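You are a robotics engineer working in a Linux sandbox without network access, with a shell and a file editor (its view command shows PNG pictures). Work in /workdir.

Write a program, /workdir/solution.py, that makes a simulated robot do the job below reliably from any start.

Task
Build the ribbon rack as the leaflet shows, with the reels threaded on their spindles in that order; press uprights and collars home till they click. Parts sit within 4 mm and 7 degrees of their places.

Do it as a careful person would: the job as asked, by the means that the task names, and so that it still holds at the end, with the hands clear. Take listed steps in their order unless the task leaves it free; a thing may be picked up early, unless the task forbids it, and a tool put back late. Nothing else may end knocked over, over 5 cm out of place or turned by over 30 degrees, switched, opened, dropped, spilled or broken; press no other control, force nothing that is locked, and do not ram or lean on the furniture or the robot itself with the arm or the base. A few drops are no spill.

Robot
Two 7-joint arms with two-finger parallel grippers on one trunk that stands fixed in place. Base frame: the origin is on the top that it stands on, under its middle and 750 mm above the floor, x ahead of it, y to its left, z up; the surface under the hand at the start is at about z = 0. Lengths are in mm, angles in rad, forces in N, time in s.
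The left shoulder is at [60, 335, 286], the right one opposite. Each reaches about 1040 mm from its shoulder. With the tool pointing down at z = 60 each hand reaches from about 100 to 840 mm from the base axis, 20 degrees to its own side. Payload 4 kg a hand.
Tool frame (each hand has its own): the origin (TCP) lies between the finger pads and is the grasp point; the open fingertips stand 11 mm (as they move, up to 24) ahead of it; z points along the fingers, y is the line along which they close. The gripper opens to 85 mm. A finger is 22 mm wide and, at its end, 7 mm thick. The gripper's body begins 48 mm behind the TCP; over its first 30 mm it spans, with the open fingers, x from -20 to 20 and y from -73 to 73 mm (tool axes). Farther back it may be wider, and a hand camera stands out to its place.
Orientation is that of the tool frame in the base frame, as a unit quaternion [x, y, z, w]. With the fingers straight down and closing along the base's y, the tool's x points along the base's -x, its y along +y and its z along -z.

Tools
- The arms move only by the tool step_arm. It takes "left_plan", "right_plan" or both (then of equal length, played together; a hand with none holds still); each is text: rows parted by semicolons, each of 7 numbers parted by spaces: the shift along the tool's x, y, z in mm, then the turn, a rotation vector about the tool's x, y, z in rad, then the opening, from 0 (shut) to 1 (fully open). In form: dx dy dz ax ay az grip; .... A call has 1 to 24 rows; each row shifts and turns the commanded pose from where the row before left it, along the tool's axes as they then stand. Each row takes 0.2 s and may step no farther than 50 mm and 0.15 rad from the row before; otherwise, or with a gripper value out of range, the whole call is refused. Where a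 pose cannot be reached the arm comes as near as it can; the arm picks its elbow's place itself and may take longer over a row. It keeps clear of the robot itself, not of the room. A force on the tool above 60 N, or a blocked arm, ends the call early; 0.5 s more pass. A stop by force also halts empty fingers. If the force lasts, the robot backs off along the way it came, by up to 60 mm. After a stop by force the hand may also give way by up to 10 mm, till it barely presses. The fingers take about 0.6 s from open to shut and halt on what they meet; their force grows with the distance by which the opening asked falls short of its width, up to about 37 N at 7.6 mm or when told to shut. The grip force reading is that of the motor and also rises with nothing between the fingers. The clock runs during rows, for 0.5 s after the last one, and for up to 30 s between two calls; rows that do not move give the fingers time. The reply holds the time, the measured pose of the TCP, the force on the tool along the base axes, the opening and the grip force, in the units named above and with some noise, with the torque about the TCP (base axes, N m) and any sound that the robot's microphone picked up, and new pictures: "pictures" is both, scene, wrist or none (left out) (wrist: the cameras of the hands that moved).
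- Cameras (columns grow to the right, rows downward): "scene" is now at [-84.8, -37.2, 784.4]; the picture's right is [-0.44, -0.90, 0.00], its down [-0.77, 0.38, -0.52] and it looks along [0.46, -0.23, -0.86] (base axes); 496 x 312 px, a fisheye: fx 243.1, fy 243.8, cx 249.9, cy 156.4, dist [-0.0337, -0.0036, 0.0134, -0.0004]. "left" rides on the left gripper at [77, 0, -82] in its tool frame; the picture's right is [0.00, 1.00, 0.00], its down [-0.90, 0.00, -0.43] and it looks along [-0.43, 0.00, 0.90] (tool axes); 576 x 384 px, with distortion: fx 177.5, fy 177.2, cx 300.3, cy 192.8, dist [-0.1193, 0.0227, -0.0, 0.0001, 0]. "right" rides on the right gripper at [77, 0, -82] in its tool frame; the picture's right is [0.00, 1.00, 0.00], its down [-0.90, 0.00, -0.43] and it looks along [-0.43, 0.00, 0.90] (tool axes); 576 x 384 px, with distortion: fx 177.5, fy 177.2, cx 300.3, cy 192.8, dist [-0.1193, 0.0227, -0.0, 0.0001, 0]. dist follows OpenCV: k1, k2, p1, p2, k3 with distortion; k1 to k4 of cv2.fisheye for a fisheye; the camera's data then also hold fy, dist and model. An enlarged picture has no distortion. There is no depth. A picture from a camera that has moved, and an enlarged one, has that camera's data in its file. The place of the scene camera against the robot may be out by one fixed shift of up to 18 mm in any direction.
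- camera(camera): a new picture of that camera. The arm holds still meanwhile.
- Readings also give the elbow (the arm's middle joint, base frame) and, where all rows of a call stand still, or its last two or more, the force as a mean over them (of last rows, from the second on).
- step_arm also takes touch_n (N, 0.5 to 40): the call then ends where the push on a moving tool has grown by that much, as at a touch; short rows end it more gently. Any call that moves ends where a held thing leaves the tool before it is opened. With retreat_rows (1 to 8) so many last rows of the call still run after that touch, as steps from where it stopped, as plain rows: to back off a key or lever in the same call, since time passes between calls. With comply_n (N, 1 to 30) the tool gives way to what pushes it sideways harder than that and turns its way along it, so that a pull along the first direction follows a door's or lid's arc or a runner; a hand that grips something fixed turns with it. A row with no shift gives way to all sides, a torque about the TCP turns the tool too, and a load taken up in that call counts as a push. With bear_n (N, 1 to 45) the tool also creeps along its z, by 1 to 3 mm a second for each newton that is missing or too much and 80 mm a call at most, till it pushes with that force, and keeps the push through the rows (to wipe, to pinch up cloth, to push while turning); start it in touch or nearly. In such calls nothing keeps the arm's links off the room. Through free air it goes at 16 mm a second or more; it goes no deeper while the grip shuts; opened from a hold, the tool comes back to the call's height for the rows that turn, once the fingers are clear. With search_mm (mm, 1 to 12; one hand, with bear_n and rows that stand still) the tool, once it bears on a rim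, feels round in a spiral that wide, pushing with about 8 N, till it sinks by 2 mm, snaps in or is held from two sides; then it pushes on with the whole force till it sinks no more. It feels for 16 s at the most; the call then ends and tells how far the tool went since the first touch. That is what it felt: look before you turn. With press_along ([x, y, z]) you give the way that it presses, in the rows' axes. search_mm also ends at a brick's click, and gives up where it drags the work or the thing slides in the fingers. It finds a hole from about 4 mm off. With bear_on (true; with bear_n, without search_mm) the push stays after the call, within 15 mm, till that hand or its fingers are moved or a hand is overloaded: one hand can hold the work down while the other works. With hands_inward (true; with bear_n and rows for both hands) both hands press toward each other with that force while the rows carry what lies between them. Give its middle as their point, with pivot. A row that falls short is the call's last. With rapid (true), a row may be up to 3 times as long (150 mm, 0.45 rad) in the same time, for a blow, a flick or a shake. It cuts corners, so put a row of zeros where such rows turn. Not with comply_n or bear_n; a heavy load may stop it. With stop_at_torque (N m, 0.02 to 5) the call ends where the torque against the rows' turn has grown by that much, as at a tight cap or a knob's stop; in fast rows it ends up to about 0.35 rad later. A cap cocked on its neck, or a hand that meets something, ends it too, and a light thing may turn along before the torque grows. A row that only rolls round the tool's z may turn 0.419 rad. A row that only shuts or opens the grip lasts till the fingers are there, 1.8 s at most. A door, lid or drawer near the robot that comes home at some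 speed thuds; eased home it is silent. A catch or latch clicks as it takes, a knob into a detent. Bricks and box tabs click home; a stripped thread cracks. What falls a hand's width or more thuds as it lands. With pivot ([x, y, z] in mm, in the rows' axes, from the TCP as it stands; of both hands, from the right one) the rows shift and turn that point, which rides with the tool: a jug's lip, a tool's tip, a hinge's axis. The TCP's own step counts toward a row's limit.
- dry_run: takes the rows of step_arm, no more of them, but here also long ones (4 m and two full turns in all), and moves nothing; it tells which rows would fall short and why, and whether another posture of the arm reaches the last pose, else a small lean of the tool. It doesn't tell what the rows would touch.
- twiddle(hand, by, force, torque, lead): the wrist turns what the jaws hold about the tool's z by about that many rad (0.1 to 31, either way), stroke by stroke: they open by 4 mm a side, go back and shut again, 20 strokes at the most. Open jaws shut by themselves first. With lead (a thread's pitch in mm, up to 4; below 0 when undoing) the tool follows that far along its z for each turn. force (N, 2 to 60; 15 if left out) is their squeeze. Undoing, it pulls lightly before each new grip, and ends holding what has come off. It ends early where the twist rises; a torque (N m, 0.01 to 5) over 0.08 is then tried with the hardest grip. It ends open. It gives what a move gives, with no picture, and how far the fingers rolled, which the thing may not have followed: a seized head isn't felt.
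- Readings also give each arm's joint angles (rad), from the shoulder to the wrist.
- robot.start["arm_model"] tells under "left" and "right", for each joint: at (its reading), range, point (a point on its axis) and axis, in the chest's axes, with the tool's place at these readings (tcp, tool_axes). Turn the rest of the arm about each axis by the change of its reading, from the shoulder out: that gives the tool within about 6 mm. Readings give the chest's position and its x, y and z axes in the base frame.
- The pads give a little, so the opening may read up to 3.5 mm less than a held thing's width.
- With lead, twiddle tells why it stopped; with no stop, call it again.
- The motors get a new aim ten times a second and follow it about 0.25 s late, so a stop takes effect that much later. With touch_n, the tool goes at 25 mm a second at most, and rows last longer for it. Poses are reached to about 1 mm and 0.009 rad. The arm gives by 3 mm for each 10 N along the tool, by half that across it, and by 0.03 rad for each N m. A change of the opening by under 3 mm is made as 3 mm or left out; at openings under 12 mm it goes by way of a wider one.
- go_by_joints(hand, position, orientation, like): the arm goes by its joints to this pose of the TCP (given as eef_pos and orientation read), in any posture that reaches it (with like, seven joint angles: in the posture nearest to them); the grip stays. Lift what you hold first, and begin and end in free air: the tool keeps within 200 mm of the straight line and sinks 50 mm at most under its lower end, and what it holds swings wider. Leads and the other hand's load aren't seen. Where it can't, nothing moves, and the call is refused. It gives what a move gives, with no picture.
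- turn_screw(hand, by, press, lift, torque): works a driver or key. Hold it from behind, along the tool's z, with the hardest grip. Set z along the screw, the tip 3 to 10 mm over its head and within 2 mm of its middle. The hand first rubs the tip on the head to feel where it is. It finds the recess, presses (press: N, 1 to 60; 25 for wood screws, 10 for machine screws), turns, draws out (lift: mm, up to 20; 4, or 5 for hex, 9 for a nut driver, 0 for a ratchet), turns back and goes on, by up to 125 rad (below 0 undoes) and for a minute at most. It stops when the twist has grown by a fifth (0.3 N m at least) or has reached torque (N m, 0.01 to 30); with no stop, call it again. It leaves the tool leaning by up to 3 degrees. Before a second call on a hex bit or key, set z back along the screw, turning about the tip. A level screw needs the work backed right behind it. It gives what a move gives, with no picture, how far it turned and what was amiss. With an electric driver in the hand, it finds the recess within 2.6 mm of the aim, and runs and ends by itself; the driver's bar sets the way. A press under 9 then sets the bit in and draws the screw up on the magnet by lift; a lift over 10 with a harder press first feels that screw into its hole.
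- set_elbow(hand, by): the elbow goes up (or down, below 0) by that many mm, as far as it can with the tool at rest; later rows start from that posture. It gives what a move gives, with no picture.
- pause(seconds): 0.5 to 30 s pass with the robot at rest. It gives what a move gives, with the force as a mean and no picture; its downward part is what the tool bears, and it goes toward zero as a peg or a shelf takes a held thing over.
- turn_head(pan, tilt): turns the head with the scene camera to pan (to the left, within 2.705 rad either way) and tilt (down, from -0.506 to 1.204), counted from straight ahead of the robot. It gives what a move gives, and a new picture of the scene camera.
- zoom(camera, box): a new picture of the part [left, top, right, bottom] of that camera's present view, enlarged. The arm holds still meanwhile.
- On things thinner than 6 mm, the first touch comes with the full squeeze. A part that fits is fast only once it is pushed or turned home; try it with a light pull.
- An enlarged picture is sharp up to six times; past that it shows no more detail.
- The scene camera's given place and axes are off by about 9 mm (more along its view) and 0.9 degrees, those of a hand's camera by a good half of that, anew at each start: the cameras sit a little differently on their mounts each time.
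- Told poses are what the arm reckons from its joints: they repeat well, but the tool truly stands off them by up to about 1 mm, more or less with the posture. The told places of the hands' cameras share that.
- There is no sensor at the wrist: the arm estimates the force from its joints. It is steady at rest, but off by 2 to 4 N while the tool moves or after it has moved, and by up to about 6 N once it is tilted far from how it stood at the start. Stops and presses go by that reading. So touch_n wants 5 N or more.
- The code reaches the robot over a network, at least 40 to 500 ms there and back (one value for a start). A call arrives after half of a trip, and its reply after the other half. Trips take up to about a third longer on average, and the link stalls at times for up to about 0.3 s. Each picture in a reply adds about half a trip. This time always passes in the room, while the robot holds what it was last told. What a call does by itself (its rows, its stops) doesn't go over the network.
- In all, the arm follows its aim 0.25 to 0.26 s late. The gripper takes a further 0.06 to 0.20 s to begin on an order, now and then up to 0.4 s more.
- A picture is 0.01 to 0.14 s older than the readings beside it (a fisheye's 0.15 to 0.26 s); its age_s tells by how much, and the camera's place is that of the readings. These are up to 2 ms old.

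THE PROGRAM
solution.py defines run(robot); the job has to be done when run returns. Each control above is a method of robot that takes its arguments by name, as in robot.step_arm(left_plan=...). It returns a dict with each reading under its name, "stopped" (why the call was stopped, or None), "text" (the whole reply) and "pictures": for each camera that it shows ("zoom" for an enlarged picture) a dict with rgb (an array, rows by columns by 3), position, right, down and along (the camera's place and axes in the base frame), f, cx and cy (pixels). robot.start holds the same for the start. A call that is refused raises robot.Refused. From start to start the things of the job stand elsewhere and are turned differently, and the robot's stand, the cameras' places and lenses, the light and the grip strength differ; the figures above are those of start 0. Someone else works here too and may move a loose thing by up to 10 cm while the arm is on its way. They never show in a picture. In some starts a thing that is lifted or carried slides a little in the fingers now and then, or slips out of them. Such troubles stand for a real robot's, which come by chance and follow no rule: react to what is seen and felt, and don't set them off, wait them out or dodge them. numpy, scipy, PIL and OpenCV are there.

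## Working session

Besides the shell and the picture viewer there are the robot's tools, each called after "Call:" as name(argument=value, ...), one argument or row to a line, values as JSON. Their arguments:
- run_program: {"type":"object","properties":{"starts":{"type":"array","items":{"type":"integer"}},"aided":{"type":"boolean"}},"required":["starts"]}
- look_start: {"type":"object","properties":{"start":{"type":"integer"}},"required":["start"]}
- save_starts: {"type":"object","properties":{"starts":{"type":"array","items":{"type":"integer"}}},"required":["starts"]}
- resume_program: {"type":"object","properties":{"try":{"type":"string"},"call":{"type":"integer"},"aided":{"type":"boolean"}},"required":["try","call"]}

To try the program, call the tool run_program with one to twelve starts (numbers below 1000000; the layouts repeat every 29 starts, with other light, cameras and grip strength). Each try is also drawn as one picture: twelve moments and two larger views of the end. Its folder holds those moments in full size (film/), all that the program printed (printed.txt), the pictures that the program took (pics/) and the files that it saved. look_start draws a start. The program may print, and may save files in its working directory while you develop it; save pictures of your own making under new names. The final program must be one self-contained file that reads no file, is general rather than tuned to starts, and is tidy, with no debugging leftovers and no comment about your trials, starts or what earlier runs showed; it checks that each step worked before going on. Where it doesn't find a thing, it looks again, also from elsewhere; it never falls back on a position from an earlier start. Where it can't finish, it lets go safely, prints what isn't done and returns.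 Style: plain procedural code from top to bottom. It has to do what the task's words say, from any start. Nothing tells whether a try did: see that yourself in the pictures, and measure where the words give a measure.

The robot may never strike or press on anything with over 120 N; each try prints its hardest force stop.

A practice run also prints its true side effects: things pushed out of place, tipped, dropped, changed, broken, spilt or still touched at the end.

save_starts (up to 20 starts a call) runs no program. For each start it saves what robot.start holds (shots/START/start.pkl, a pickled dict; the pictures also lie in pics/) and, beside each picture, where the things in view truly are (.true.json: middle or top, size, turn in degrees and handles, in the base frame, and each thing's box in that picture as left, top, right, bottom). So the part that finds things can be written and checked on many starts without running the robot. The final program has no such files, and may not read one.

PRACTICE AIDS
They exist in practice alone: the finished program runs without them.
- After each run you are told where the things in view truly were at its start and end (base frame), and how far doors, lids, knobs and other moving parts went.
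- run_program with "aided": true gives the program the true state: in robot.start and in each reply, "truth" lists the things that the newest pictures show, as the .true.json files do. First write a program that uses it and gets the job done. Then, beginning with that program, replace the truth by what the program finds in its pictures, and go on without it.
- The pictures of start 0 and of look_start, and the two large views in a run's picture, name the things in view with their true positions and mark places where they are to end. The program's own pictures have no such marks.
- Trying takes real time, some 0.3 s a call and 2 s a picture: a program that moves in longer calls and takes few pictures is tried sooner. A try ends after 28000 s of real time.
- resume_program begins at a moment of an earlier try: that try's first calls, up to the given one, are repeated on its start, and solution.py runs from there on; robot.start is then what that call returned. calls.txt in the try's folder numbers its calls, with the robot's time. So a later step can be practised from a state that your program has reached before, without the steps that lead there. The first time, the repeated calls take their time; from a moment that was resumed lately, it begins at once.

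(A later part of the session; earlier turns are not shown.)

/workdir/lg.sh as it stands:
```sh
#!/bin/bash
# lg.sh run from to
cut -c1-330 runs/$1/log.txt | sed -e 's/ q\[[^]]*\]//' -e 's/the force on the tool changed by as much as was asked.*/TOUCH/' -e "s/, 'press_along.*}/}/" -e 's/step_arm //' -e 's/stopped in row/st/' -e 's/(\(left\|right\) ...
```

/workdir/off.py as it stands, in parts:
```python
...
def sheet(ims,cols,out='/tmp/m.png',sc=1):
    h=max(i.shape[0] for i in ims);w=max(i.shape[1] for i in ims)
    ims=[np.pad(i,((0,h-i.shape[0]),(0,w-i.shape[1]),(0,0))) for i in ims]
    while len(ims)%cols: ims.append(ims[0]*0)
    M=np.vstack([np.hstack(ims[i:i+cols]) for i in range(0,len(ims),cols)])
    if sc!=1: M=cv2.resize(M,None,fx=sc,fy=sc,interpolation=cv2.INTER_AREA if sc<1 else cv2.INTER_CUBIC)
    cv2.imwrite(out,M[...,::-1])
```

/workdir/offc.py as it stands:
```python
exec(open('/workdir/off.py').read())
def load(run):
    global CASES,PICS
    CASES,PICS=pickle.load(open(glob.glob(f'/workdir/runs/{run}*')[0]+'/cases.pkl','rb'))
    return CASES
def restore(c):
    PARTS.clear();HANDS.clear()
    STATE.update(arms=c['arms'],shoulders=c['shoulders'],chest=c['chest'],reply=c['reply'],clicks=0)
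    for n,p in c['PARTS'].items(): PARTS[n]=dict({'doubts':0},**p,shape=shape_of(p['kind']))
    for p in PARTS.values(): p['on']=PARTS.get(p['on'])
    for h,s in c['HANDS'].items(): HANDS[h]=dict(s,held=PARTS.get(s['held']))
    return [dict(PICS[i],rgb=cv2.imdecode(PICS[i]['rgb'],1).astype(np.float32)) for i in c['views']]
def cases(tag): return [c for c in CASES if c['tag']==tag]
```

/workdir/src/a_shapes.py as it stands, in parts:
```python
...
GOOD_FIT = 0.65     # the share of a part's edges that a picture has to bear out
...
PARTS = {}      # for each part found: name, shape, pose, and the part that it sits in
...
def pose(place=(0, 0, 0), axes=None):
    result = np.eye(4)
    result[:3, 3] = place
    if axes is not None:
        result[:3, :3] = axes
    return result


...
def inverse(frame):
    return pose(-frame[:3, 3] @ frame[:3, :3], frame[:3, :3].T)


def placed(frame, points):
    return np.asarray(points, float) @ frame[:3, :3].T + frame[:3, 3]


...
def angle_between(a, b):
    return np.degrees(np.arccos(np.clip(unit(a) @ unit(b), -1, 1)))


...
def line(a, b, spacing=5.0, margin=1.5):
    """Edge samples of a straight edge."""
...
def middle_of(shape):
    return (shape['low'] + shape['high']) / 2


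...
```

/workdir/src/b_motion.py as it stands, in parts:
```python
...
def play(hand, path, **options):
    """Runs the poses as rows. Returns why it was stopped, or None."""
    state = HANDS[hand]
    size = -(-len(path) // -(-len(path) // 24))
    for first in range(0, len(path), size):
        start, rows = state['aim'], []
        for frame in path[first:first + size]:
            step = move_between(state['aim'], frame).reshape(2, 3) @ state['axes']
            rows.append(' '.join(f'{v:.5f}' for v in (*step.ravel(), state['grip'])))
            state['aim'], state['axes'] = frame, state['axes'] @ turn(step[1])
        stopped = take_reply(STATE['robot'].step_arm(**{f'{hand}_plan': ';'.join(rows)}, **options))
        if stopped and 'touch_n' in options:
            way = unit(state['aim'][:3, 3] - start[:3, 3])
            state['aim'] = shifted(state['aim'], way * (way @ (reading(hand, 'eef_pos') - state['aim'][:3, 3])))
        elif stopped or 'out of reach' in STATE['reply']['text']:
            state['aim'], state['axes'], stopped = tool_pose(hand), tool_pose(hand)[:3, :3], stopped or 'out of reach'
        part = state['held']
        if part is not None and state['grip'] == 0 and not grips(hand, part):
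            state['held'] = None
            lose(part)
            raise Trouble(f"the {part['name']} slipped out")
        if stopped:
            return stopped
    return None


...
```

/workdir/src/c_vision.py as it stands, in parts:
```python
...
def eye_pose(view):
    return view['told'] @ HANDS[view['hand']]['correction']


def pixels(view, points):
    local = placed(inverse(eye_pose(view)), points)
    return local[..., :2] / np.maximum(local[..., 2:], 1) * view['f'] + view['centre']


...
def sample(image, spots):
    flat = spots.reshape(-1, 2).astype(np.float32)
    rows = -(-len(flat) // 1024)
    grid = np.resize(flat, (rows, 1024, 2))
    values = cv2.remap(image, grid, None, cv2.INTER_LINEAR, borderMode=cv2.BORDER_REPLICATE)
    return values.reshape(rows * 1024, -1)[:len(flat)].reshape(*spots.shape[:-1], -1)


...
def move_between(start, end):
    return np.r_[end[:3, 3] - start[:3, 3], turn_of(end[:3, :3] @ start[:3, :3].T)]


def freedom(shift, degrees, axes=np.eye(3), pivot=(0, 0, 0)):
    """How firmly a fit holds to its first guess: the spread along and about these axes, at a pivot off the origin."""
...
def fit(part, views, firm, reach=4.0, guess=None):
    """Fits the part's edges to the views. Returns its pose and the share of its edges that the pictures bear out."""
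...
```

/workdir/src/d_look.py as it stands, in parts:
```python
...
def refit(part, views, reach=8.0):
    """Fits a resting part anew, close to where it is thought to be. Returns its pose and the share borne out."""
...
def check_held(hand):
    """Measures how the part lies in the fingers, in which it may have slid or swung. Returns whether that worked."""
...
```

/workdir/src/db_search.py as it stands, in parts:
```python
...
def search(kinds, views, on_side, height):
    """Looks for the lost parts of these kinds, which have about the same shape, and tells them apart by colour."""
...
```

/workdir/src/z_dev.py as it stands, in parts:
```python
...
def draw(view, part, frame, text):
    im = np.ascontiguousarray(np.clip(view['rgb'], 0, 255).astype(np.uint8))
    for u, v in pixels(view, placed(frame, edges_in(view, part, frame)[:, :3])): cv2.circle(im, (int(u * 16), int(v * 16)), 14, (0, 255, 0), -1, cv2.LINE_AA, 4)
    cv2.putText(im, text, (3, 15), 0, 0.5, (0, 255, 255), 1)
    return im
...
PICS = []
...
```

```bash
cd /workdir; ./lg.sh 020_start2 272 297; echo; ./lg.sh 020_start9 568 591; echo; ./lg.sh 020_start5 512 537
```

```text
  272 right 15r  t566.9 p[485.4, -353.4, 105.5] e[ 0.9 -0.1 -0.2] F[-0.8, -0.9, -2.3] w66.3 
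[273 t566.9] fit 67 k81 c273 rest tray 0.82 d[ 2.6 -1.8 -0. ] r[-0.  -0.   0.7] at [ 546.2 -313.6   -0.1]
[273 t566.9] fit 68 k82 c273 rest upper roll 0.94 d[-0.2  0.   0. ] r[-0.7 -1.   0. ] at [ 485.4 -279.7    9.1]
  274 right 2r  t568.8 p[485.6, -320.7, 95.7] e[0.3 0.8 0.3] F[-0.5, -1.1, -1.5] w66.3 
  275 right 12r {'touch_n': 6.0} t571.9 p[484.9, -289.1, 83.9] e[ 0.1 -0.8 -0.4] F[0.1, -0.2, -0.1] w66.3 
  276 right 3r  t573.5 p[484.8, -288.6, 84.0] e[ 0.  -0.3 -0.3] F[0.1, -0.6, 0.0] w53.3 
  277 right 6r  t575.5 p[485.3, -289.0, 114.2] e[ 0.5 -0.7 -0.1] F[-1.1, -0.6, -2.2] w53.3 
  278 right 21r  t580.6 p[427.1, -53.5, 169.6] e[-0.7 -0.5  1.5] F[0.3, 0.1, 2.5] w53.6 
  279 right 1r  t581.6 p[427.6, -53.0, 168.0] e[-0.2 -0.  -0.1] F[0.6, -1.3, 3.4] w53.6 
[280 t581.6] fit 69 k83 c280 held upper roll 0.71 d[  9.2  -9.5 -25.1] r[17.8  0.5  7.1] at [ 433.2 -137.4  133.1]
[281 t581.6] fit 70 k84 c281 rest rack 0.81 d[0.2 0.7 0.2] r[-0.1  0.1 -0.3] at [479.  -55.1   0. ]
  282 right 3r  t584.7 p[429.9, -35.1, 164.8] e[-0.   0.6 -1.1] F[0.3, -0.8, 1.3] w53.6 
  283 right 1r  t585.7 p[429.7, -35.9, 166.2] e[-0.2 -0.2  0.3] F[0.2, 0.1, 0.7] w53.6 
[284 t585.7] fit 71 k85 c284 held upper roll 0.72 d[ -1.8 -10.3  11. ] r[-5.7  0.8 -0. ] at [ 422.4 -137.3  170.9]
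[285 t585.7] fit 72 k86 c285 rest rack 0.79 d[-0.  -0.1  0.3] r[ 0.1  0.1 -0.2] at [479.  -55.3   0.3]
  286 right 1r  t588.5 p[432.5, -26.2, 165.6] e[-0.2 -0.4  0.3] F[1.2, -1.2, 2.0] w53.6 
[287 t588.5] fit 73 k87 c287 held upper roll 0.73 d[-0.9  1.1  0.6] r[-0.3 -0.5 -0.4] at [ 423.6 -126.4  160.8]
[288 t588.5] fit 74 k88 c288 rest rack 0.76 d[-0.3 -0.1  0. ] r[0.  0.  0.1] at [478.7 -55.4   0.3]
  289 right 1r  t591.2 p[433.1, -27.4, 164.9] e[ 0.4 -0.2 -0.3] F[-0.2, -0.2, 0.8] w53.6 
  290 right 14r {'touch_n': 6} t593.4 p[431.4, -26.9, 151.9] e[-1.1  0.2 26.7] F[0.1, 0.3, 1.2] w53.6 st 7 : TOUCH
  291 right 10r {'touch_n': 11} t595.0 p[431.8, -26.6, 152.0] e[-0.7  0.5 26.8] F[0.8, -0.7, 2.0] w53.6 st 4 : TOUCH
  292 right 3r {'bear_n': 9, 'search_mm': 4} t604.4 p[431.3, -31.7, 108.3] e[ -1.3  -4.5 -43.7] F[1.3, -1.1, 3.3] w52.7 the right tool went since the first touch: [-0.3, -4.9, -42.4] st 3 (righ
  293 right 6r {'touch_n': 9} t606.4 p[431.5, -32.1, 125.4] e[ 0.2 -0.4  1.9] F[2.7, -0.5, -0.8] w52.7 
  294 right 3r  t608.1 p[431.5, -32.3, 125.4] e[ 0.2 -0.6  1.9] F[2.5, -0.9, 0.3] w59.5 
  295 right 6r  t610.1 p[439.4, 5.3, 172.3] e[-0.3  0.2  2.1] F[1.0, -1.4, 1.5] w59.5 
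[296 t610.1] fit 75 k89 c296 rest upper roll 0.58 d[-1.5 -0.6  0. ] r[ 0.  -0.  -0.6] at [ 422.7 -127.9  119.2]
[296 t610.1] TROUBLE the upper roll does not sit right
  297 right 2r  t612.1 p[440.3, 4.8, 202.7] e[ 0.6 -0.3  2.7] F[1.6, -1.6, 1.5] w59.5 

  568 right 3r  t1206.6 p[482.7, -325.5, 192.6] e[ 0.3 -0.4 -0.1] F[-1.4, -0.2, -0.7] w36.4 
  569 right 2r  t1207.7 p[482.4, -325.7, 222.5] e[-0.  -0.6 -0.2] F[-1.4, 0.9, -0.9] w36.4 
  570 right 3r  t1209.4 p[482.7, -325.5, 222.7] e[ 0.3 -0.4  0. ] F[-1.4, 0.7, -0.8] w11.7 
  571 right 2r  t1210.6 p[482.4, -327.4, 190.6] e[ 0.2 -0.  -0.6] F[-1.3, 0.2, 0.1] w11.7 
  572 right 10r {'touch_n': 6.0} t1213.5 p[482.9, -327.3, 167.3] e[0.7 0.1 4.1] F[-0.6, -0.9, 1.2] w11.7 st 10 : TOUCH
  573 right 3r  t1214.8 p[483.1, -327.3, 167.2] e[0.9 0.1 3.9] F[-1.2, -0.1, 8.3] w11.7 
  574 right 3r  t1216.2 p[484.0, -326.9, 167.2] e[1.8 0.5 7.9] F[-2.2, 0.0, 15.5] w11.7 
  575 right 3r  t1217.5 p[484.5, -326.9, 167.0] e[ 2.3  0.5 11.7] F[-3.1, 0.4, 23.7] w11.7 
  576 right 3r  t1218.9 p[484.9, -327.0, 165.9] e[ 2.7  0.4 14.6] F[-4.4, 0.3, 29.0] w11.7 heard: snap
  577 right 3r  t1220.2 p[482.3, -327.3, 166.5] e[0.1 0.1 0.6] F[-1.5, 0.1, 1.2] w11.7 
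  578 right 2r  t1221.3 p[481.9, -327.8, 196.5] e[-0.3 -0.4  0.3] F[0.0, 0.3, -1.0] w11.7 
[578 t1221.3] grip case 180 lower roll left pitch 52 z 78 cpu 12.8
  579 right 10r  t1237.0 p[439.9, -560.7, 344.8] e[-0.1 -0.7 -0.2] F[-1.5, 0.0, -0.5] w11.7 
  580 go_by_joints right 1r  t1238.0 p[440.1, -560.3, 345.3] e[ 0.1 -0.3  0.3] F[-1.6, 0.1, -0.1] w11.7 
  581 left 3r  t1239.5 p[440.0, 559.6, 345.2] e[ 0.  -0.4  0.2] F[0.3, -2.0, -1.0] w66.3 
  582 left 21r  t1244.7 p[432.1, -18.7, 343.4] e[-0.4 -0.7 -1.6] F[-0.1, -1.0, -0.5] w66.3 
  583 left 21r  t1249.7 p[427.0, -292.2, 128.4] e[-1.9  1.1 -2.1] F[0.1, -1.1, 2.1] w66.3 
  584 left 1r  t1250.6 p[429.1, -293.3, 130.2] e[ 0.2 -0.  -0.3] F[0.0, -1.1, 1.2] w66.3 
[585 t1250.6] fit 152 k181 c585 rest tray 0.97 d[ 1.  -0.2  0.3] r[ 0.  -0.1  0.4] at [ 539.7 -366.2    0.1]
[585 t1250.6] fit 153 k182 c585 rest lower roll 0.94 d[0.1 0.  0. ] r[ 0.2 -0.6  0. ] at [ 481.3 -328.6    9.1]
  586 left 2r  t1252.4 p[451.4, -309.3, 109.1] e[0.2 0.3 0.4] F[0.4, -2.0, 1.6] w66.3 
  587 left 12r {'touch_n': 6.0} t1255.5 p[474.4, -324.1, 87.4] e[-0.1  0.3  0.2] F[0.1, -2.1, 0.8] w66.3 
  588 left 3r  t1257.0 p[474.0, -324.1, 87.1] e[-0.5  0.3 -0.1] F[0.4, -2.4, 1.3] w53.6 
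  589 left 6r  t1259.6 p[475.2, -324.9, 117.6] e[ 0.7 -0.5  0.4] F[0.5, -1.6, 4.1] w0.0 heard: pop, thud, thud, thud st 6 : the held thing left the tool; the commanded pose is now the measured one
[589 t1259.6] TROUBLE the lower roll slipped out
  590 left 5r  t1261.3 p[474.9, -324.6, 199.0] e[-0.3  0.3 -1. ] F[0.1, -2.6, 1.9] w0.0 
  591 left 3r  t1263.2 p[474.6, -324.7, 200.1] e[-0.6  0.2  0.1] F[0.4, -2.3, 1.8] w85.3 

  512 left 20r  t1049.8 p[445.1, 5.3, 345.2] e[ 1.  -0.7  0.2] F[-0.1, -0.3, -0.3] w66.9 
  513 left 20r  t1054.6 p[447.1, -216.0, 120.5] e[ 1.3 -0.4 -0.4] F[1.7, 0.3, -0.9] w66.9 
  514 left 1r  t1055.6 p[445.7, -215.4, 120.7] e[-0.1  0.2 -0.2] F[1.0, -0.2, -1.1] w66.9 
[515 t1055.6] fit 127 k147 c515 rest tray 0.95 d[ 0.   0.2 -0. ] r[ 0.  -0.   0.7] at [ 540.2 -311.     0. ]
[515 t1055.6] fit 128 k148 c515 rest lower roll 0.94 d[-0.1  0.1 -0. ] r[-0.4 -0.1 -0. ] at [ 480.  -276.1    9. ]
  516 left 2r  t1057.5 p[460.0, -241.3, 102.7] e[ 0.3  0.6 -0.4] F[0.4, 1.1, -0.3] w66.9 
  517 left 12r {'touch_n': 6.0} t1060.6 p[475.0, -267.2, 86.5] e[-0.   1.   0.6] F[-0.1, 1.2, 0.2] w66.9 
  518 left 1r  t1061.6 p[475.1, -266.4, 87.4] e[0.7 0.6 0.7] F[0.8, 0.1, -1.4] w66.9 
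  519 left 3r  t1063.4 p[474.9, -266.5, 87.4] e[0.5 0.5 0.7] F[0.6, 0.3, -0.3] w53.9 
  520 left 6r  t1065.4 p[475.1, -266.3, 116.8] e[0.7 0.7 0.1] F[1.2, -0.5, -2.4] w53.9 
  521 left 18r  t1070.3 p[519.1, -156.9, 206.8] e[0.9 1.2 0.1] F[-0.2, 0.4, -1.2] w53.9 
  522 left 18r  t1074.7 p[565.3, -39.5, 131.6] e[-0.1  1.3 -0.1] F[-1.5, 1.9, 0.4] w53.9 
  523 left 1r  t1075.7 p[565.5, -40.9, 131.2] e[ 0.1 -0.1 -0.5] F[-1.1, 1.6, -0.2] w53.9 
[524 t1075.7] fit 129 k149 c524 held lower roll 0.86 d[-7.9 -1.  -9.4] r[ 2.3  0.5 -2.3] at [ 554.  -119.8  113.8]
[525 t1075.7] fit 130 k150 c525 rest rack 0.81 d[ 0.3 -1.7 -0.1] r[-0.1  0.  -0.5] at [534.  -46.7   0.1]
  526 left 1r  t1078.5 p[570.2, -40.1, 138.1] e[-0.2  0.5  0.4] F[-1.3, 1.1, -1.0] w53.9 
[527 t1078.5] fit 131 k151 c527 held lower roll 0.86 d[ 8.2 -1.1  9.6] r[-5.  -1.3  4. ] at [ 569.2 -121.1  134. ]
[528 t1078.5] fit 132 k152 c528 rest rack 0.82 d[0.1 0.4 0.1] r[-0.  0.  0.] at [534.1 -46.3   0.2]
  529 left 1r  t1081.3 p[567.2, -40.1, 136.3] e[ 0.1 -0.1  0.3] F[-2.8, 0.7, -0.7] w53.9 
[530 t1081.3] fit 133 k153 c530 held lower roll 0.88 d[-0.5 -0.6 -1.3] r[ 0.1 -1.2 -0.2] at [ 561.5 -120.8  122.9]
[531 t1081.3] fit 134 k154 c531 rest rack 0.82 d[-0.3 -0.5 -0. ] r[-0.  0. -0.] at [533.8 -46.8   0.2]
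  532 left 1r  t1084.1 p[567.6, -40.0, 137.5] e[ 0.1 -0.2  0.4] F[-1.5, 1.6, -1.0] w53.9 
  533 left 20r {'touch_n': 6} t1088.9 p[553.4, -39.8, 81.4] e[-0.1  0.4 -0.7] F[-0.9, 2.8, -0.3] w53.9 
  534 left 3r  t1090.4 p[553.4, -39.9, 81.6] e[-0.1  0.3 -0.5] F[-0.9, 3.2, 0.9] w58.7 
  535 left 6r  t1092.4 p[584.4, -10.6, 123.8] e[-0.3  1.5 -1.1] F[-1.1, 1.3, 2.8] w58.7 
[536 t1092.4] fit 135 k155 c536 rest lower roll 0.89 d[-3.  -2.5 -3.7] r[-0.  -0.   0.4] at [ 544.5 -123.4   65.4]
[536 t1092.4] TROUBLE the lower roll does not sit right
  537 left 4r  t1094.8 p[584.6, -11.5, 199.3] e[-0.1  0.6 -0.7] F[-0.1, 1.7, 1.0] w58.7 
```

```bash
cd /workdir; for f in runs/01[5-9]*/log.txt runs/020*/log.txt; do grep -n "held thing left" $f | head -3 | while IFS=: read n rest; do g=$(head -$n $f | grep "grip case" | tail -1 | cut -c1-90); echo "$(dirname $f | cut -c6-) | $g | $(echo "$rest" | sed -e 's/ q\[[^]]*\]//' -e 's/step_arm //' -e 's/; the commanded.*//' -e 's/e\[[^]]*\]//' | cut -c1-170)"; done; done; echo; echo big slides; grep -h " held " runs/019*/log.txt runs/020*/log.txt | python3 -c "
import sys,re,collections
N=collections.Counter();B=collections.defaultdict(list)
for l in sys.stdin:
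    m=re.search(r'held (.*?) (\d\.\d\d) d\[(.*?)\] r\[(.*?)\]',l)
    if not m: continue
    k=m[1].rstrip(' 12');k='reel' if k in 'red orange yellow green blue purple pink white teal'.split() else k
    d=[float(x) for x in m[3].split()];r=[float(x) for x in m[4].split()]
    N[k]+=1
    if max(map(abs,d))>4 or max(map(abs,r))>4: B[k].append((m[2],d,r))
for k in N: print(k,N[k],len(B[k]));[print('   ',b) for b in B[k]]
"
```

```text
016_start11 | [59 t109.5] grip case 10 upright 2 right pitch 0 z 66 cpu 0.1 |   68 right 14r  t127.4 p[530.7, -221.7, 267.0]  F[0.0, -1.2, -0.4] w0.0 heard: thud stopped in row 13 (right hand): the held thing left the tool
018_start12 | [75 t146.6] grip case 18 upright 1 right pitch 0 z 66 cpu 0.6 |   84 right 14r  t165.8 p[457.8, -252.9, 244.4]  F[5.1, -2.8, -0.1] w0.0 heard: thud stopped in row 11 (right hand): the held thing left the tool
019_start13 | [450 t900.7] grip case 120 bar right pitch 90 z 0 cpu 4.8 |   461 right 6r  t927.6 p[607.1, -451.8, 61.5]  F[0.8, 1.6, -2.0] w0.0 stopped in row 6 (right hand): the held thing left the tool
019_start13 | [488 t977.9] grip case 131 bar right pitch 90 z 0 cpu 3.0 |   497 right 22r  t997.0 p[605.1, -452.4, 135.0]  F[1.1, 0.5, -1.3] w0.0 stopped in row 5 (right hand): the held thing left the tool
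019_start7 | [494 t1093.1] grip case 146 bar right pitch 90 z 0 cpu 1.3 |   503 right 10r  t1111.0 p[599.2, -233.0, 88.8]  F[-0.6, -0.2, -1.9] w0.0 stopped in row 6 (right hand): the held thing left the tool
019_start8 | [335 t747.3] grip case 101 upper roll right pitch 72 z 75 cpu 1.2 |   346 right 22r  t777.0 p[487.8, -278.4, 194.0]  F[1.1, -0.2, -0.5] w0.0 heard: thud stopped in row 5 (right hand): the held thing left the tool
020_start0 | [482 t1032.7] grip case 134 lower roll right pitch 85 z 73 cpu 2.4 |   494 right 1r  t1064.0 p[486.5, -35.6, 133.8]  F[1.3, -1.5, 0.2] w0.0 stopped in row 1 (right hand): the held thing left the tool
020_start0 | [482 t1032.7] grip case 134 lower roll right pitch 85 z 73 cpu 2.4 |   495 right 4r  t1064.9 p[486.3, -35.2, 147.0]  F[1.3, -1.6, 1.1] w0.0 stopped in row 1 (right hand): the held thing left the tool
020_start14 | [425 t790.0] grip case 121 lower roll left pitch 60 z 77 cpu 8.0 |   439 left 18r  t824.5 p[486.2, -255.8, 157.8]  F[1.6, 0.7, -0.8] w28.0 stopped in row 4 (left hand): the held thing left the tool
020_start14 | [425 t790.0] grip case 121 lower roll left pitch 60 z 77 cpu 8.0 |   440 left 3r  t826.0 p[486.4, -255.7, 200.3]  F[-0.1, 3.3, 0.0] w0.0 heard: thud stopped in row 3 (left hand): the held thing left the tool
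020_start5 | [79 t190.9] grip case 37 upright 1 right pitch 0 z 66 cpu 0.7 |   108 right 2r  t258.0 p[531.2, 14.2, 130.0]  F[0.1, 1.5, 0.6] w0.0 stopped in row 2 (right hand): the held thing left the tool
020_start5 | [79 t190.9] grip case 37 upright 1 right pitch 0 z 66 cpu 0.7 | [108 t258.0] TROUBLE the right hand was stopped: stopped in row 2 (right hand): the held thing left the tool
020_start9 | [578 t1221.3] grip case 180 lower roll left pitch 52 z 78 cpu 12.8 |   589 left 6r  t1259.6 p[475.2, -324.9, 117.6]  F[0.5, -1.6, 4.1] w0.0 heard: pop, thud, thud, thud stopped in row 6 (left hand): the held thing left the tool

big slides
upright 45 6
    ('0.81', [-1.2, -0.7, -5.9], [0.1, 1.1, 0.0])
    ('0.85', [-0.6, -0.3, -6.5], [-0.2, -0.0, -0.0])
    ('0.78', [-1.5, -0.9, -5.5], [-0.4, 1.8, 0.0])
    ('0.81', [-2.3, -0.1, -12.3], [0.5, 3.5, 0.0])
    ('0.85', [0.3, -2.0, -13.1], [-1.9, -0.4, -0.0])
    ('0.92', [9.2, 1.2, 6.5], [0.3, -2.6, -0.0])
reel 139 0
collar 28 0
upper roll 18 7
    ('0.89', [0.1, -2.0, -5.0], [2.3, -0.3, 0.2])
    ('0.87', [-0.6, -1.5, -5.7], [2.5, 0.3, -0.6])
    ('0.87', [1.5, 0.3, -4.1], [3.2, 1.0, 0.7])
    ('0.91', [0.6, -0.1, -4.2], [2.0, 0.1, 0.6])
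    ('0.71', [9.2, -9.5, -25.1], [17.8, 0.5, 7.1])
    ('0.72', [-1.8, -10.3, 11.0], [-5.7, 0.8, -0.0])
    ('0.89', [2.4, 1.2, -4.6], [-0.4, 1.5, 0.5])
spindle 53 11
    ('0.81', [-1.3, -2.5, 4.0], [-5.2, 3.2, 0.0])
    ('0.69', [3.6, 4.6, -7.9], [7.5, -4.0, 0.0])
    ('0.83', [0.4, 5.7, -1.4], [-1.4, 0.2, 0.0])
    ('0.89', [1.3, -0.1, -7.6], [1.4, 0.2, 0.0])
    ('0.91', [-0.8, -0.3, 5.6], [-1.2, -0.5, -0.0])
    ('0.84', [4.3, 5.2, -0.3], [0.2, -0.1, 0.0])
    ('0.84', [2.8, -5.0, -2.2], [-1.4, -0.5, -0.0])
    ('0.92', [-3.1, 4.9, -1.8], [-1.9, -0.9, 0.0])
    ('0.86', [-1.2, 4.3, -0.9], [-3.2, -0.8, -0.0])
    ('0.89', [-1.8, 6.1, -1.1], [-1.6, -0.2, -0.0])
    ('0.78', [-2.0, 7.0, -3.6], [-2.3, -0.6, 0.0])
lower roll 16 8
    ('0.92', [-0.8, -1.4, -8.6], [4.1, 1.5, -0.0])
    ('0.87', [-3.2, -1.4, -4.3], [0.5, 0.6, -1.0])
    ('0.91', [0.3, -2.1, -4.7], [2.1, -0.3, 0.8])
    ('0.93', [-5.1, -1.1, -9.4], [3.6, 2.9, -1.6])
    ('0.86', [-7.9, -1.0, -9.4], [2.3, 0.5, -2.3])
    ('0.86', [8.2, -1.1, 9.6], [-5.0, -1.3, 4.0])
    ('0.86', [5.0, -4.6, -7.5], [-0.7, 2.0, -1.8])
    ('0.90', [-1.6, 2.9, 5.0], [0.0, -1.6, 1.0])
bar 8 1
    ('0.90', [-2.4, 1.2, -4.2], [2.0, -0.3, -1.2])
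```

```bash
cd /workdir; ./lg.sh 020_start10 468 498 | grep -v "^  4[89]"; cat sh2.py; cat off.py; n=$(./lg.sh 020_start10 479 479 | grep -o "fit [0-9]*" | cut -d' ' -f2); python3 sh2.py 3 0.9 020_start0:103,101 020_start5:135,129 020_start10:$n 020_start2:73
```

```text
  468 right 3r  t1036.7 p[645.1, -395.3, 34.6] e[-0.5  0.   0. ] F[-0.4, 0.9, 1.4] w7.7 
  469 right 6r  t1038.8 p[646.1, -394.4, 64.6] e[0.5 0.9 0. ] F[-0.9, 1.7, 0.4] w7.7 
  470 right 16r  t1043.9 p[608.7, -60.6, 111.9] e[ 0.9 -0.4  1.3] F[0.2, 0.2, -0.4] w7.7 
  471 right 1r  t1045.7 p[607.7, -59.0, 110.0] e[-0.1  1.2 -0.6] F[0.5, 0.7, 0.1] w7.7 
[472 t1045.7] fit 105 k125 c472 held bar 0.80 d[-0.1 -0.1 -0.9] r[ 0.2 -0.   0.1] at [600.7 -58.6  88.8]
[473 t1045.7] fit 106 k126 c473 rest rack 0.83 d[-1.  -0.4 -0.2] r[-0.  0.  0.] at [531.6 -55.5   0.2]
  474 right 1r  t1048.2 p[606.5, -59.1, 110.5] e[-0.4  1.3 -0.7] F[0.9, 1.3, -0.2] w7.7 
  475 right 1r  t1049.2 p[606.6, -60.2, 111.4] e[-0.3  0.2  0.2] F[1.6, 1.9, 0.4] w7.7 
  476 right 15r {'touch_n': 6} t1053.1 p[596.5, -60.5, 71.5] e[-0.5 -0.8  0.3] F[1.7, 0.9, 2.0] w7.7 
  477 right 3r  t1054.8 p[596.5, -60.5, 71.8] e[-0.5 -0.8  0.6] F[1.3, 0.9, 3.0] w12.7 
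  478 right 6r  t1056.8 p[615.7, -61.7, 128.4] e[-0.8 -0.8  0.4] F[0.0, 0.9, 1.0] w12.7 
[479 t1056.8] fit 107 k127 c479 rest bar 0.84 d[ 5.4 13.7 -1.6] r[ 3.3 -0.2 -1.1] at [595.3 -45.7  48.5]
[479 t1056.8] TROUBLE the bar does not sit right
[497 t1090.2] look_round case 128 8
[497 t1090.2] fit 108 k129 c497 rest tray 0.96 d[-1.3 -0.2 -0.2] r[0.  0.1 0. ] at [ 539.1 -309.7   -0.4]
[497 t1090.2] fit 109 k130 c497 rest mat 0.95 d[ 0.7  0.8 -0. ] r[-0.   0.  -0.1] at [538.9 210.3  -0.2]
[497 t1090.2] fit 110 k131 c497 rest bar 0.82 d[-11.2 -19.6  20.4] r[-0.9  0.1  2. ] at [584.1 -65.3  68.9]
[497 t1090.2] fit 111 k132 c497 rest rack 0.84 d[-0.9 -0.1  0. ] r[0.  0.1 0.1] at [530.7 -55.6   0.2]
[497 t1090.2] stock 133 LOST [] {'bar': ([584.0, -65.0, 69.0], 88), 'upper roll': ([481.0, -51.0, 119.0], 90), 'lower roll': ([542.0, -59.0, 67.0], 89)}
[497 t1090.2] TROUBLE there is no way to get the bar to its place
[497 t1090.2] TROUBLE the bar cannot be taken
import sys,pickle,cv2,numpy as np,glob
# sh2.py cols scale run:idx,idx ...
cols=int(sys.argv[1]);sc=float(sys.argv[2]);ims=[]
for a in sys.argv[3:]:
    r,idx=a.split(':');S=pickle.load(open(glob.glob(f'runs/{r}')[0]+'/sheet.pkl','rb'))
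    ims+=[cv2.resize(cv2.imdecode(S[int(i)],1),(int(576*sc),int(384*sc)),interpolation=cv2.INTER_AREA if sc<1 else cv2.INTER_CUBIC) for i in idx.split(',')]
while len(ims)%cols: ims.append(ims[0]*0)
cv2.imwrite('/tmp/m.png',np.vstack([np.hstack(ims[i:i+cols]) for i in range(0,len(ims),cols)]))
"""offline helpers: loads the src pieces"""
import glob,pickle,json,time,sys
for f in sorted(glob.glob('/workdir/src/[a-y]*_*.py')): exec(compile(open(f).read(),f,'exec'))
np.set_printoptions(precision=2,suppress=True,linewidth=160)
def draw(view,parts,sc=1):
    im=np.ascontiguousarray(np.clip(view['rgb'],0,255).astype(np.uint8))
    im=cv2.resize(im,None,fx=sc,fy=sc,interpolation=cv2.INTER_CUBIC)
    for p in parts:
        e=edges_in(view,p,p['pose'])
        for u,v in pixels(view,placed(p['pose'],e[:,:3])):
            cv2.circle(im,(int(((u+.5)*sc-.5)*16),int(((v+.5)*sc-.5)*16)),16,(0,255,0),-1,cv2.LINE_AA,4)
    return im
def sheet(ims,cols,out='/tmp/m.png',sc=1):
    h=max(i.shape[0] for i in ims);w=max(i.shape[1] for i in ims)
    ims=[np.pad(i,((0,h-i.shape[0]),(0,w-i.shape[1]),(0,0))) for i in ims]
    while len(ims)%cols: ims.append(ims[0]*0)
    M=np.vstack([np.hstack(ims[i:i+cols]) for i in range(0,len(ims),cols)])
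    if sc!=1: M=cv2.resize(M,None,fx=sc,fy=sc,interpolation=cv2.INTER_AREA if sc<1 else cv2.INTER_CUBIC)
    cv2.imwrite(out,M[...,::-1])
```

View /tmp/m.png

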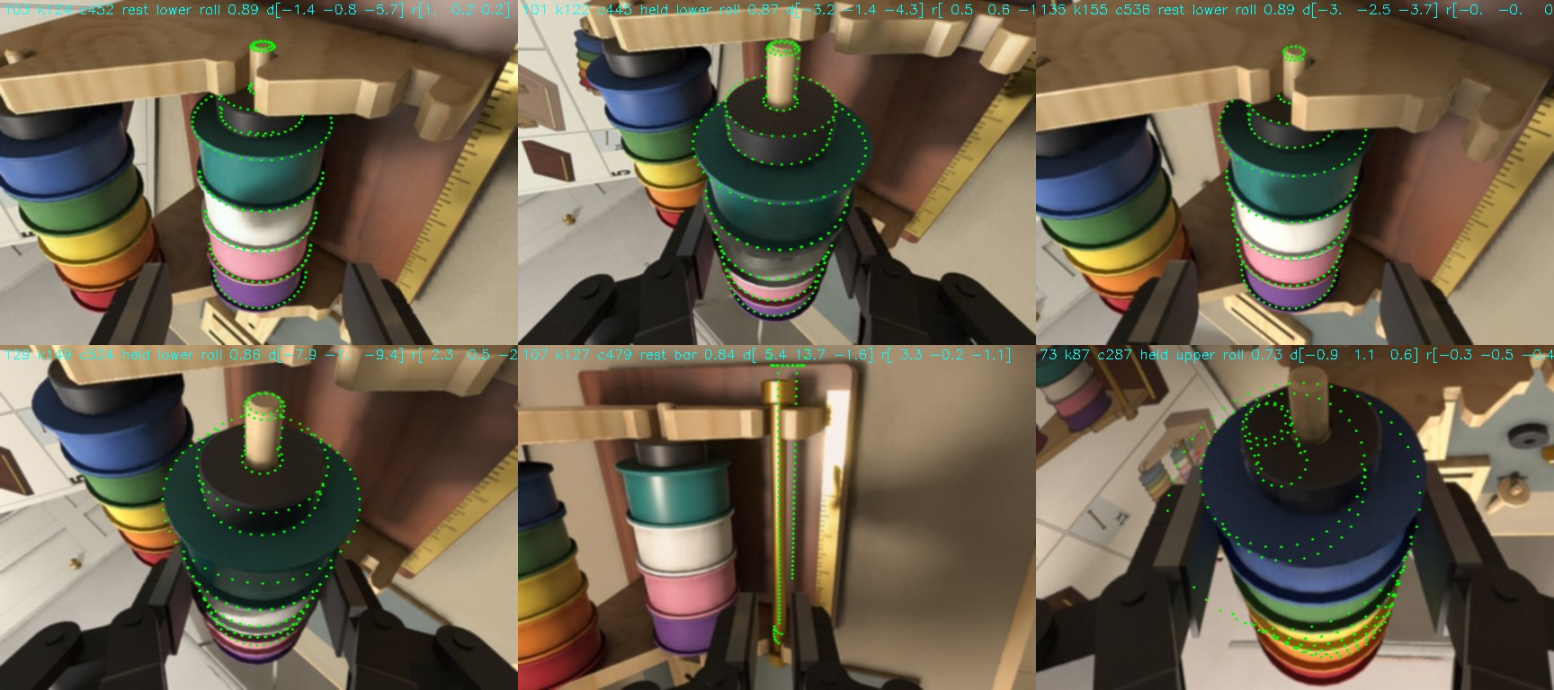

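```bash
cd /workdir; cat > t16.py <<'E'
exec(open('/workdir/offc.py').read())
ims=[]
for run,k in (('020_start0',121),('020_start2',82),('020_start14',123)):
    load(run);c=CASES[k];V=restore(c);p=PARTS[c['name']];p['pose'],s=refit(p,V);print(s,p['pose'][:3,3])
    v=V[0];eye=placed(inverse(p['pose']),eye_pose(v)[:3,3]);b=np.arctan2(eye[1],eye[0]);print(eye)
    # unwrap: surface r=27 along z at bearings, and silhouette plane
    zs=np.arange(150,5,-0.2)
    ang=b+np.radians(np.arange(-60,60,1.0))
    P=np.stack(np.broadcast_arrays(27*np.cos(ang)[None],27*np.sin(ang)[None],zs[:,None]),-1)
    A=sample(v['rgb'],pixels(v,placed(p['pose'],P)))
    half=np.arccos(26/np.hypot(*eye[:2]));S=[]
    for sg in (-1,1):
        rs=np.arange(18,34,0.2);a=b+sg*half
        P=np.stack(np.broadcast_arrays(rs[None]*np.cos(a),rs[None]*np.sin(a),zs[:,None]),-1)
        s_=sample(v['rgb'],pixels(v,placed(p['pose'],P)));s_[::10,[35,45]]=(0,255,0);S.append(s_)
    im=np.hstack([A]+S);im=np.clip(im*1.4,0,255).astype(np.uint8).copy()
    for z in range(21,130,5): cv2.line(im,(0,int((150-z)*5)),(10 if (z-21)%20 else 25,int((150-z)*5)),(0,255,255),1)
    ims.append(im)
sheet(ims,3,sc=1.5)
E
python3 t16.py
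```

```text
0.9272077906204609 [ 479.18 -273.96    8.31]
[105.46 -69.12 194.8 ]
0.9459557528388057 [ 485.33 -279.73    9.09]
[-127.25    0.48  195.  ]
0.9664598103870484 [ 480.32 -274.67    9.11]
[ 79.65 -45.28 213.25]
```

View /tmp/m.png

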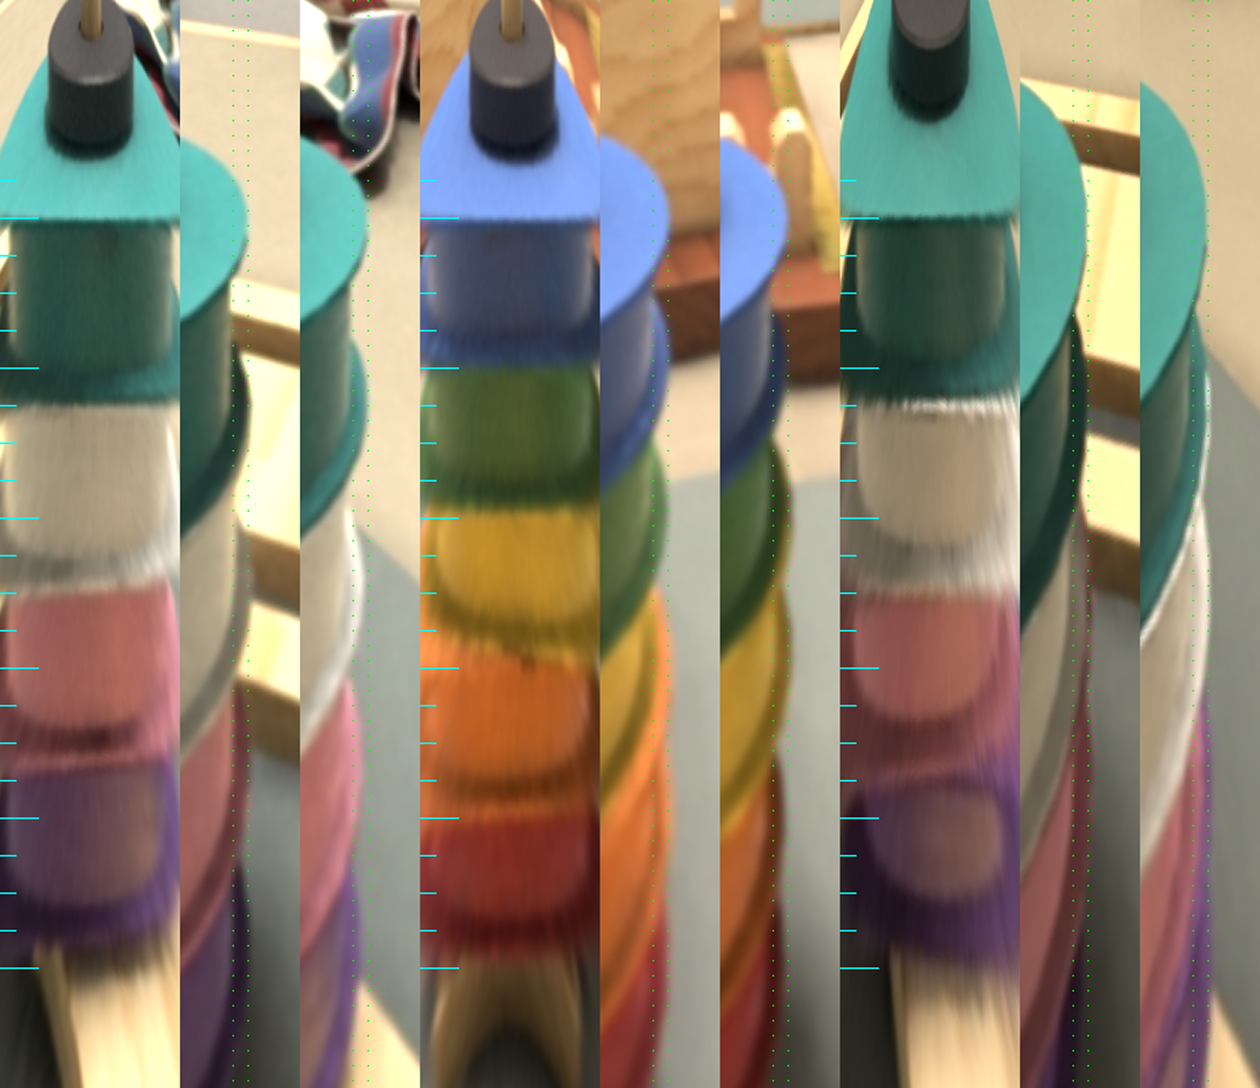

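```bash
cd /workdir; cat ed.py; cp -r src src_020; cat > t17.py <<'E'
"""all recorded roll fits: old vs. new"""
exec(open('/workdir/offc.py').read())
import os
tag=sys.argv[1];ims=[]
def snap_part(hand,part,*a): return V[0]
for d in sorted(glob.glob('runs/019*')+glob.glob('runs/020*')):
    run=os.path.basename(d);CASES,PICS=pickle.load(open(d+'/cases.pkl','rb'));seen=set()
    for k,c in enumerate(CASES):
        if c['name'] in ('upper roll','lower roll')+(('bar',) if tag=='seat' else ()) and c['name'] in c['PARTS']:
            P=c['PARTS'][c['name']];t=time.time()
            if tag=='held' and c['tag']=='held' and c['name'] not in seen:
                seen.add(c['name']);V=restore(c);p=PARTS[c['name']];b=p['pose'];h=p['hand'];ok=check_held(h);s=fit(p,V,freedom(.01,.01),2)[1]
            elif tag=='seat' and c['tag']=='refit' and P['on']=='rack':
                V=restore(c);p=PARTS[c['name']];b=p['pose'];p['pose'],s=refit(p,V);ok=s>GOOD_FIT
            else: continue
            mid=pose(middle_of(p['shape']));m=move_between(np.eye(4),inverse(b@mid)@p['pose']@mid);w=move_between(b@mid,p['pose']@mid)
            cs=colour_share(p,V,p['pose'][None])[0] if 'colour_share' in globals() and c['name']!='bar' else 0
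            print(run,k,c['name'],ok,f'{s:.2f} col {cs:.2f} axial {m[2]:.1f} dz {w[2]:.1f} lat {np.hypot(*m[:2]):.1f} rot {angle_between(b[:3,2],p["pose"][:3,2]):.1f}  {time.time()-t:.1f}s')
            im=draw(V[0],[p]);cv2.putText(im,f'{run} {k} {s:.2f}',(3,15),0,.6,(255,255,0),2);ims.append(im)
pickle.dump(ims,open(f'/tmp/{tag}.pkl','wb'))
E
python3 t17.py held > /tmp/held_old.txt & python3 t17.py seat > /tmp/seat_old.txt; wait; cat /tmp/held_old.txt /tmp/seat_old.txt
```

```text
def sub(f,a,b,n=1):
    f='/workdir/src/'+f if '/' not in f else f
    s=open(f).read(); assert s.count(a)==n,(f,a,s.count(a)); open(f,'w').write(s.replace(a,b))
019_start10 102 upper roll True 0.89 col 0.00 axial -2.0 dz -2.0 lat 2.0 rot 2.3  1.8s
019_start13 81 upper roll True 0.87 col 0.00 axial -1.6 dz -2.4 lat 2.4 rot 2.6  0.7s
019_start13 117 lower roll True 0.90 col 0.00 axial -0.3 dz -0.5 lat 0.5 rot 1.0  0.6s
019_start2 73 upper roll True 0.89 col 0.00 axial -1.5 dz -1.4 lat 1.7 rot 1.1  0.4s
019_start2 183 lower roll True 0.86 col 0.00 axial -1.8 dz -1.0 lat 1.3 rot 1.0  0.6s
019_start7 81 upper roll True 0.87 col 0.00 axial 0.3 dz 0.0 lat 0.6 rot 3.2  0.4s
019_start7 141 lower roll True 0.92 col 0.00 axial -1.6 dz -3.5 lat 3.6 rot 3.9  0.4s
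019_start8 84 upper roll True 0.91 col 0.00 axial -2.8 dz -1.4 lat 1.4 rot 0.8  0.4s
019_start9 82 upper roll True 0.91 col 0.00 axial -0.2 dz -1.7 lat 1.7 rot 2.0  0.4s
020_start0 87 upper roll True 0.89 col 0.00 axial -1.0 dz -1.0 lat 1.0 rot 1.2  0.5s
020_start0 122 lower roll True 0.87 col 0.00 axial 1.4 dz -0.7 lat 0.7 rot 1.5  0.5s
020_start1 112 upper roll True 0.84 col 0.00 axial -1.7 dz -5.4 lat 5.4 rot 4.7  0.4s
020_start1 147 lower roll True 0.91 col 0.00 axial -2.1 dz -2.0 lat 2.0 rot 2.3  0.5s
020_start10 80 upper roll True 0.89 col 0.00 axial -0.9 dz -0.8 lat 0.8 rot 1.8  0.5s
020_start10 118 lower roll True 0.93 col 0.00 axial -1.6 dz -4.9 lat 5.7 rot 3.8  0.4s
020_start14 88 upper roll True 0.90 col 0.00 axial -0.6 dz -0.3 lat 0.4 rot 2.1  0.5s
020_start2 83 upper roll True 0.71 col 0.00 axial -13.2 dz -2.4 lat 2.5 rot 19.1  0.4s
020_start3 77 upper roll True 0.91 col 0.00 axial -1.4 dz -1.0 lat 1.3 rot 0.8  0.4s
020_start3 129 lower roll True 0.87 col 0.00 axial -3.8 dz -3.2 lat 3.7 rot 1.0  0.5s
020_start4 89 upper roll True 0.86 col 0.00 axial -1.7 dz -1.1 lat 1.2 rot 1.8  0.5s
020_start4 137 lower roll True 0.89 col 0.00 axial -2.8 dz -0.6 lat 0.7 rot 0.9  0.5s
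020_start5 108 upper roll True 0.88 col 0.00 axial -1.8 dz -0.9 lat 0.9 rot 1.1  0.5s
020_start5 149 lower roll True 0.86 col 0.00 axial -3.6 dz -4.5 lat 5.3 rot 3.0  0.5s
020_start8 86 upper roll True 0.89 col 0.00 axial -2.7 dz -2.6 lat 2.5 rot 1.6  0.4s
020_start8 145 lower roll True 0.86 col 0.00 axial -4.0 dz -4.9 lat 5.8 rot 2.8  0.6s
020_start9 124 upper roll True 0.89 col 0.00 axial -0.7 dz -0.5 lat 0.6 rot 1.3  0.6s
019_start10 104 upper roll True 0.82 col 0.00 axial 1.7 dz -0.2 lat 0.5 rot 0.1  1.6s
019_start13 83 upper roll True 0.84 col 0.00 axial 1.2 dz -0.1 lat 0.1 rot 0.3  0.3s
019_start13 119 lower roll True 0.93 col 0.00 axial -2.7 dz -2.4 lat 2.8 rot 0.3  0.5s
019_start13 149 bar True 0.75 col 0.00 axial 0.8 dz -0.0 lat 0.4 rot 0.3  0.3s
019_start2 75 upper roll True 0.84 col 0.00 axial 1.2 dz -0.2 lat 0.5 rot 0.2  0.4s
019_start2 185 lower roll True 0.86 col 0.00 axial -0.8 dz -0.7 lat 1.5 rot 0.2  0.5s
019_start2 197 lower roll True 0.81 col 0.00 axial 0.3 dz -0.5 lat 0.7 rot 0.7  0.3s
019_start7 83 upper roll True 0.88 col 0.00 axial 0.2 dz -0.4 lat 0.4 rot 0.2  0.4s
019_start7 145 lower roll True 0.84 col 0.00 axial 1.2 dz -0.2 lat 0.8 rot 0.3  0.3s
019_start7 166 bar True 0.76 col 0.00 axial 0.1 dz -0.0 lat 0.5 rot 0.2  0.2s
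019_start9 84 upper roll True 0.79 col 0.00 axial 0.6 dz -0.4 lat 0.5 rot 0.1  0.4s
020_start0 89 upper roll True 0.83 col 0.00 axial 1.6 dz -0.1 lat 0.4 rot 0.1  0.3s
020_start0 124 lower roll True 0.89 col 0.00 axial -0.5 dz -4.4 lat 4.7 rot 1.0  0.3s
020_start0 149 bar True 0.66 col 0.00 axial -0.7 dz 0.0 lat 0.3 rot 0.1  0.1s
020_start1 114 upper roll True 0.82 col 0.00 axial 0.8 dz -0.5 lat 0.5 rot 0.3  0.4s
020_start1 149 lower roll True 0.90 col 0.00 axial 1.3 dz -0.5 lat 0.7 rot 0.3  0.3s
020_start1 156 bar True 0.83 col 0.00 axial -0.3 dz -0.0 lat 1.3 rot 0.1  0.2s
020_start10 82 upper roll True 0.82 col 0.00 axial 1.3 dz -0.2 lat 0.5 rot 0.2  0.4s
020_start10 122 lower roll True 0.94 col 0.00 axial -2.5 dz -2.0 lat 2.5 rot 0.4  0.3s
020_start10 127 bar True 0.84 col 0.00 axial 14.1 dz -1.6 lat 4.7 rot 3.4  0.2s
020_start14 90 upper roll True 0.86 col 0.00 axial 0.9 dz -0.2 lat 0.2 rot 0.1  0.4s
020_start2 89 upper roll False 0.59 col 0.00 axial -0.6 dz 0.0 lat 0.8 rot 0.6  0.4s
020_start3 79 upper roll True 0.89 col 0.00 axial 0.4 dz -0.6 lat 0.6 rot 0.2  0.4s
020_start3 131 lower roll True 0.82 col 0.00 axial 1.4 dz -0.4 lat 0.4 rot 0.3  0.3s
020_start3 136 bar True 0.88 col 0.00 axial -0.6 dz -0.0 lat 0.5 rot 0.2  0.1s
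020_start4 91 upper roll True 0.84 col 0.00 axial 1.1 dz -0.2 lat 0.4 rot 0.1  0.3s
020_start4 139 lower roll True 0.88 col 0.00 axial -0.4 dz -0.5 lat 1.3 rot 0.2  0.3s
020_start4 144 bar True 0.81 col 0.00 axial -0.5 dz 0.0 lat 0.9 rot 0.3  0.1s
020_start5 110 upper roll True 0.83 col 0.00 axial 1.7 dz -0.3 lat 0.4 rot 0.5  0.4s
020_start5 155 lower roll True 0.89 col 0.00 axial -2.6 dz -3.8 lat 5.3 rot 0.5  0.3s
020_start8 88 upper roll True 0.87 col 0.00 axial 1.0 dz -0.5 lat 0.7 rot 0.2  0.4s
020_start8 149 lower roll True 0.88 col 0.00 axial 0.8 dz -0.4 lat 0.5 rot 0.1  0.3s
020_start8 154 bar True 0.80 col 0.00 axial 0.3 dz 0.0 lat 0.7 rot 0.1  0.2s
020_start9 126 upper roll True 0.82 col 0.00 axial 1.1 dz -0.2 lat 0.2 rot 0.0  0.4s
```

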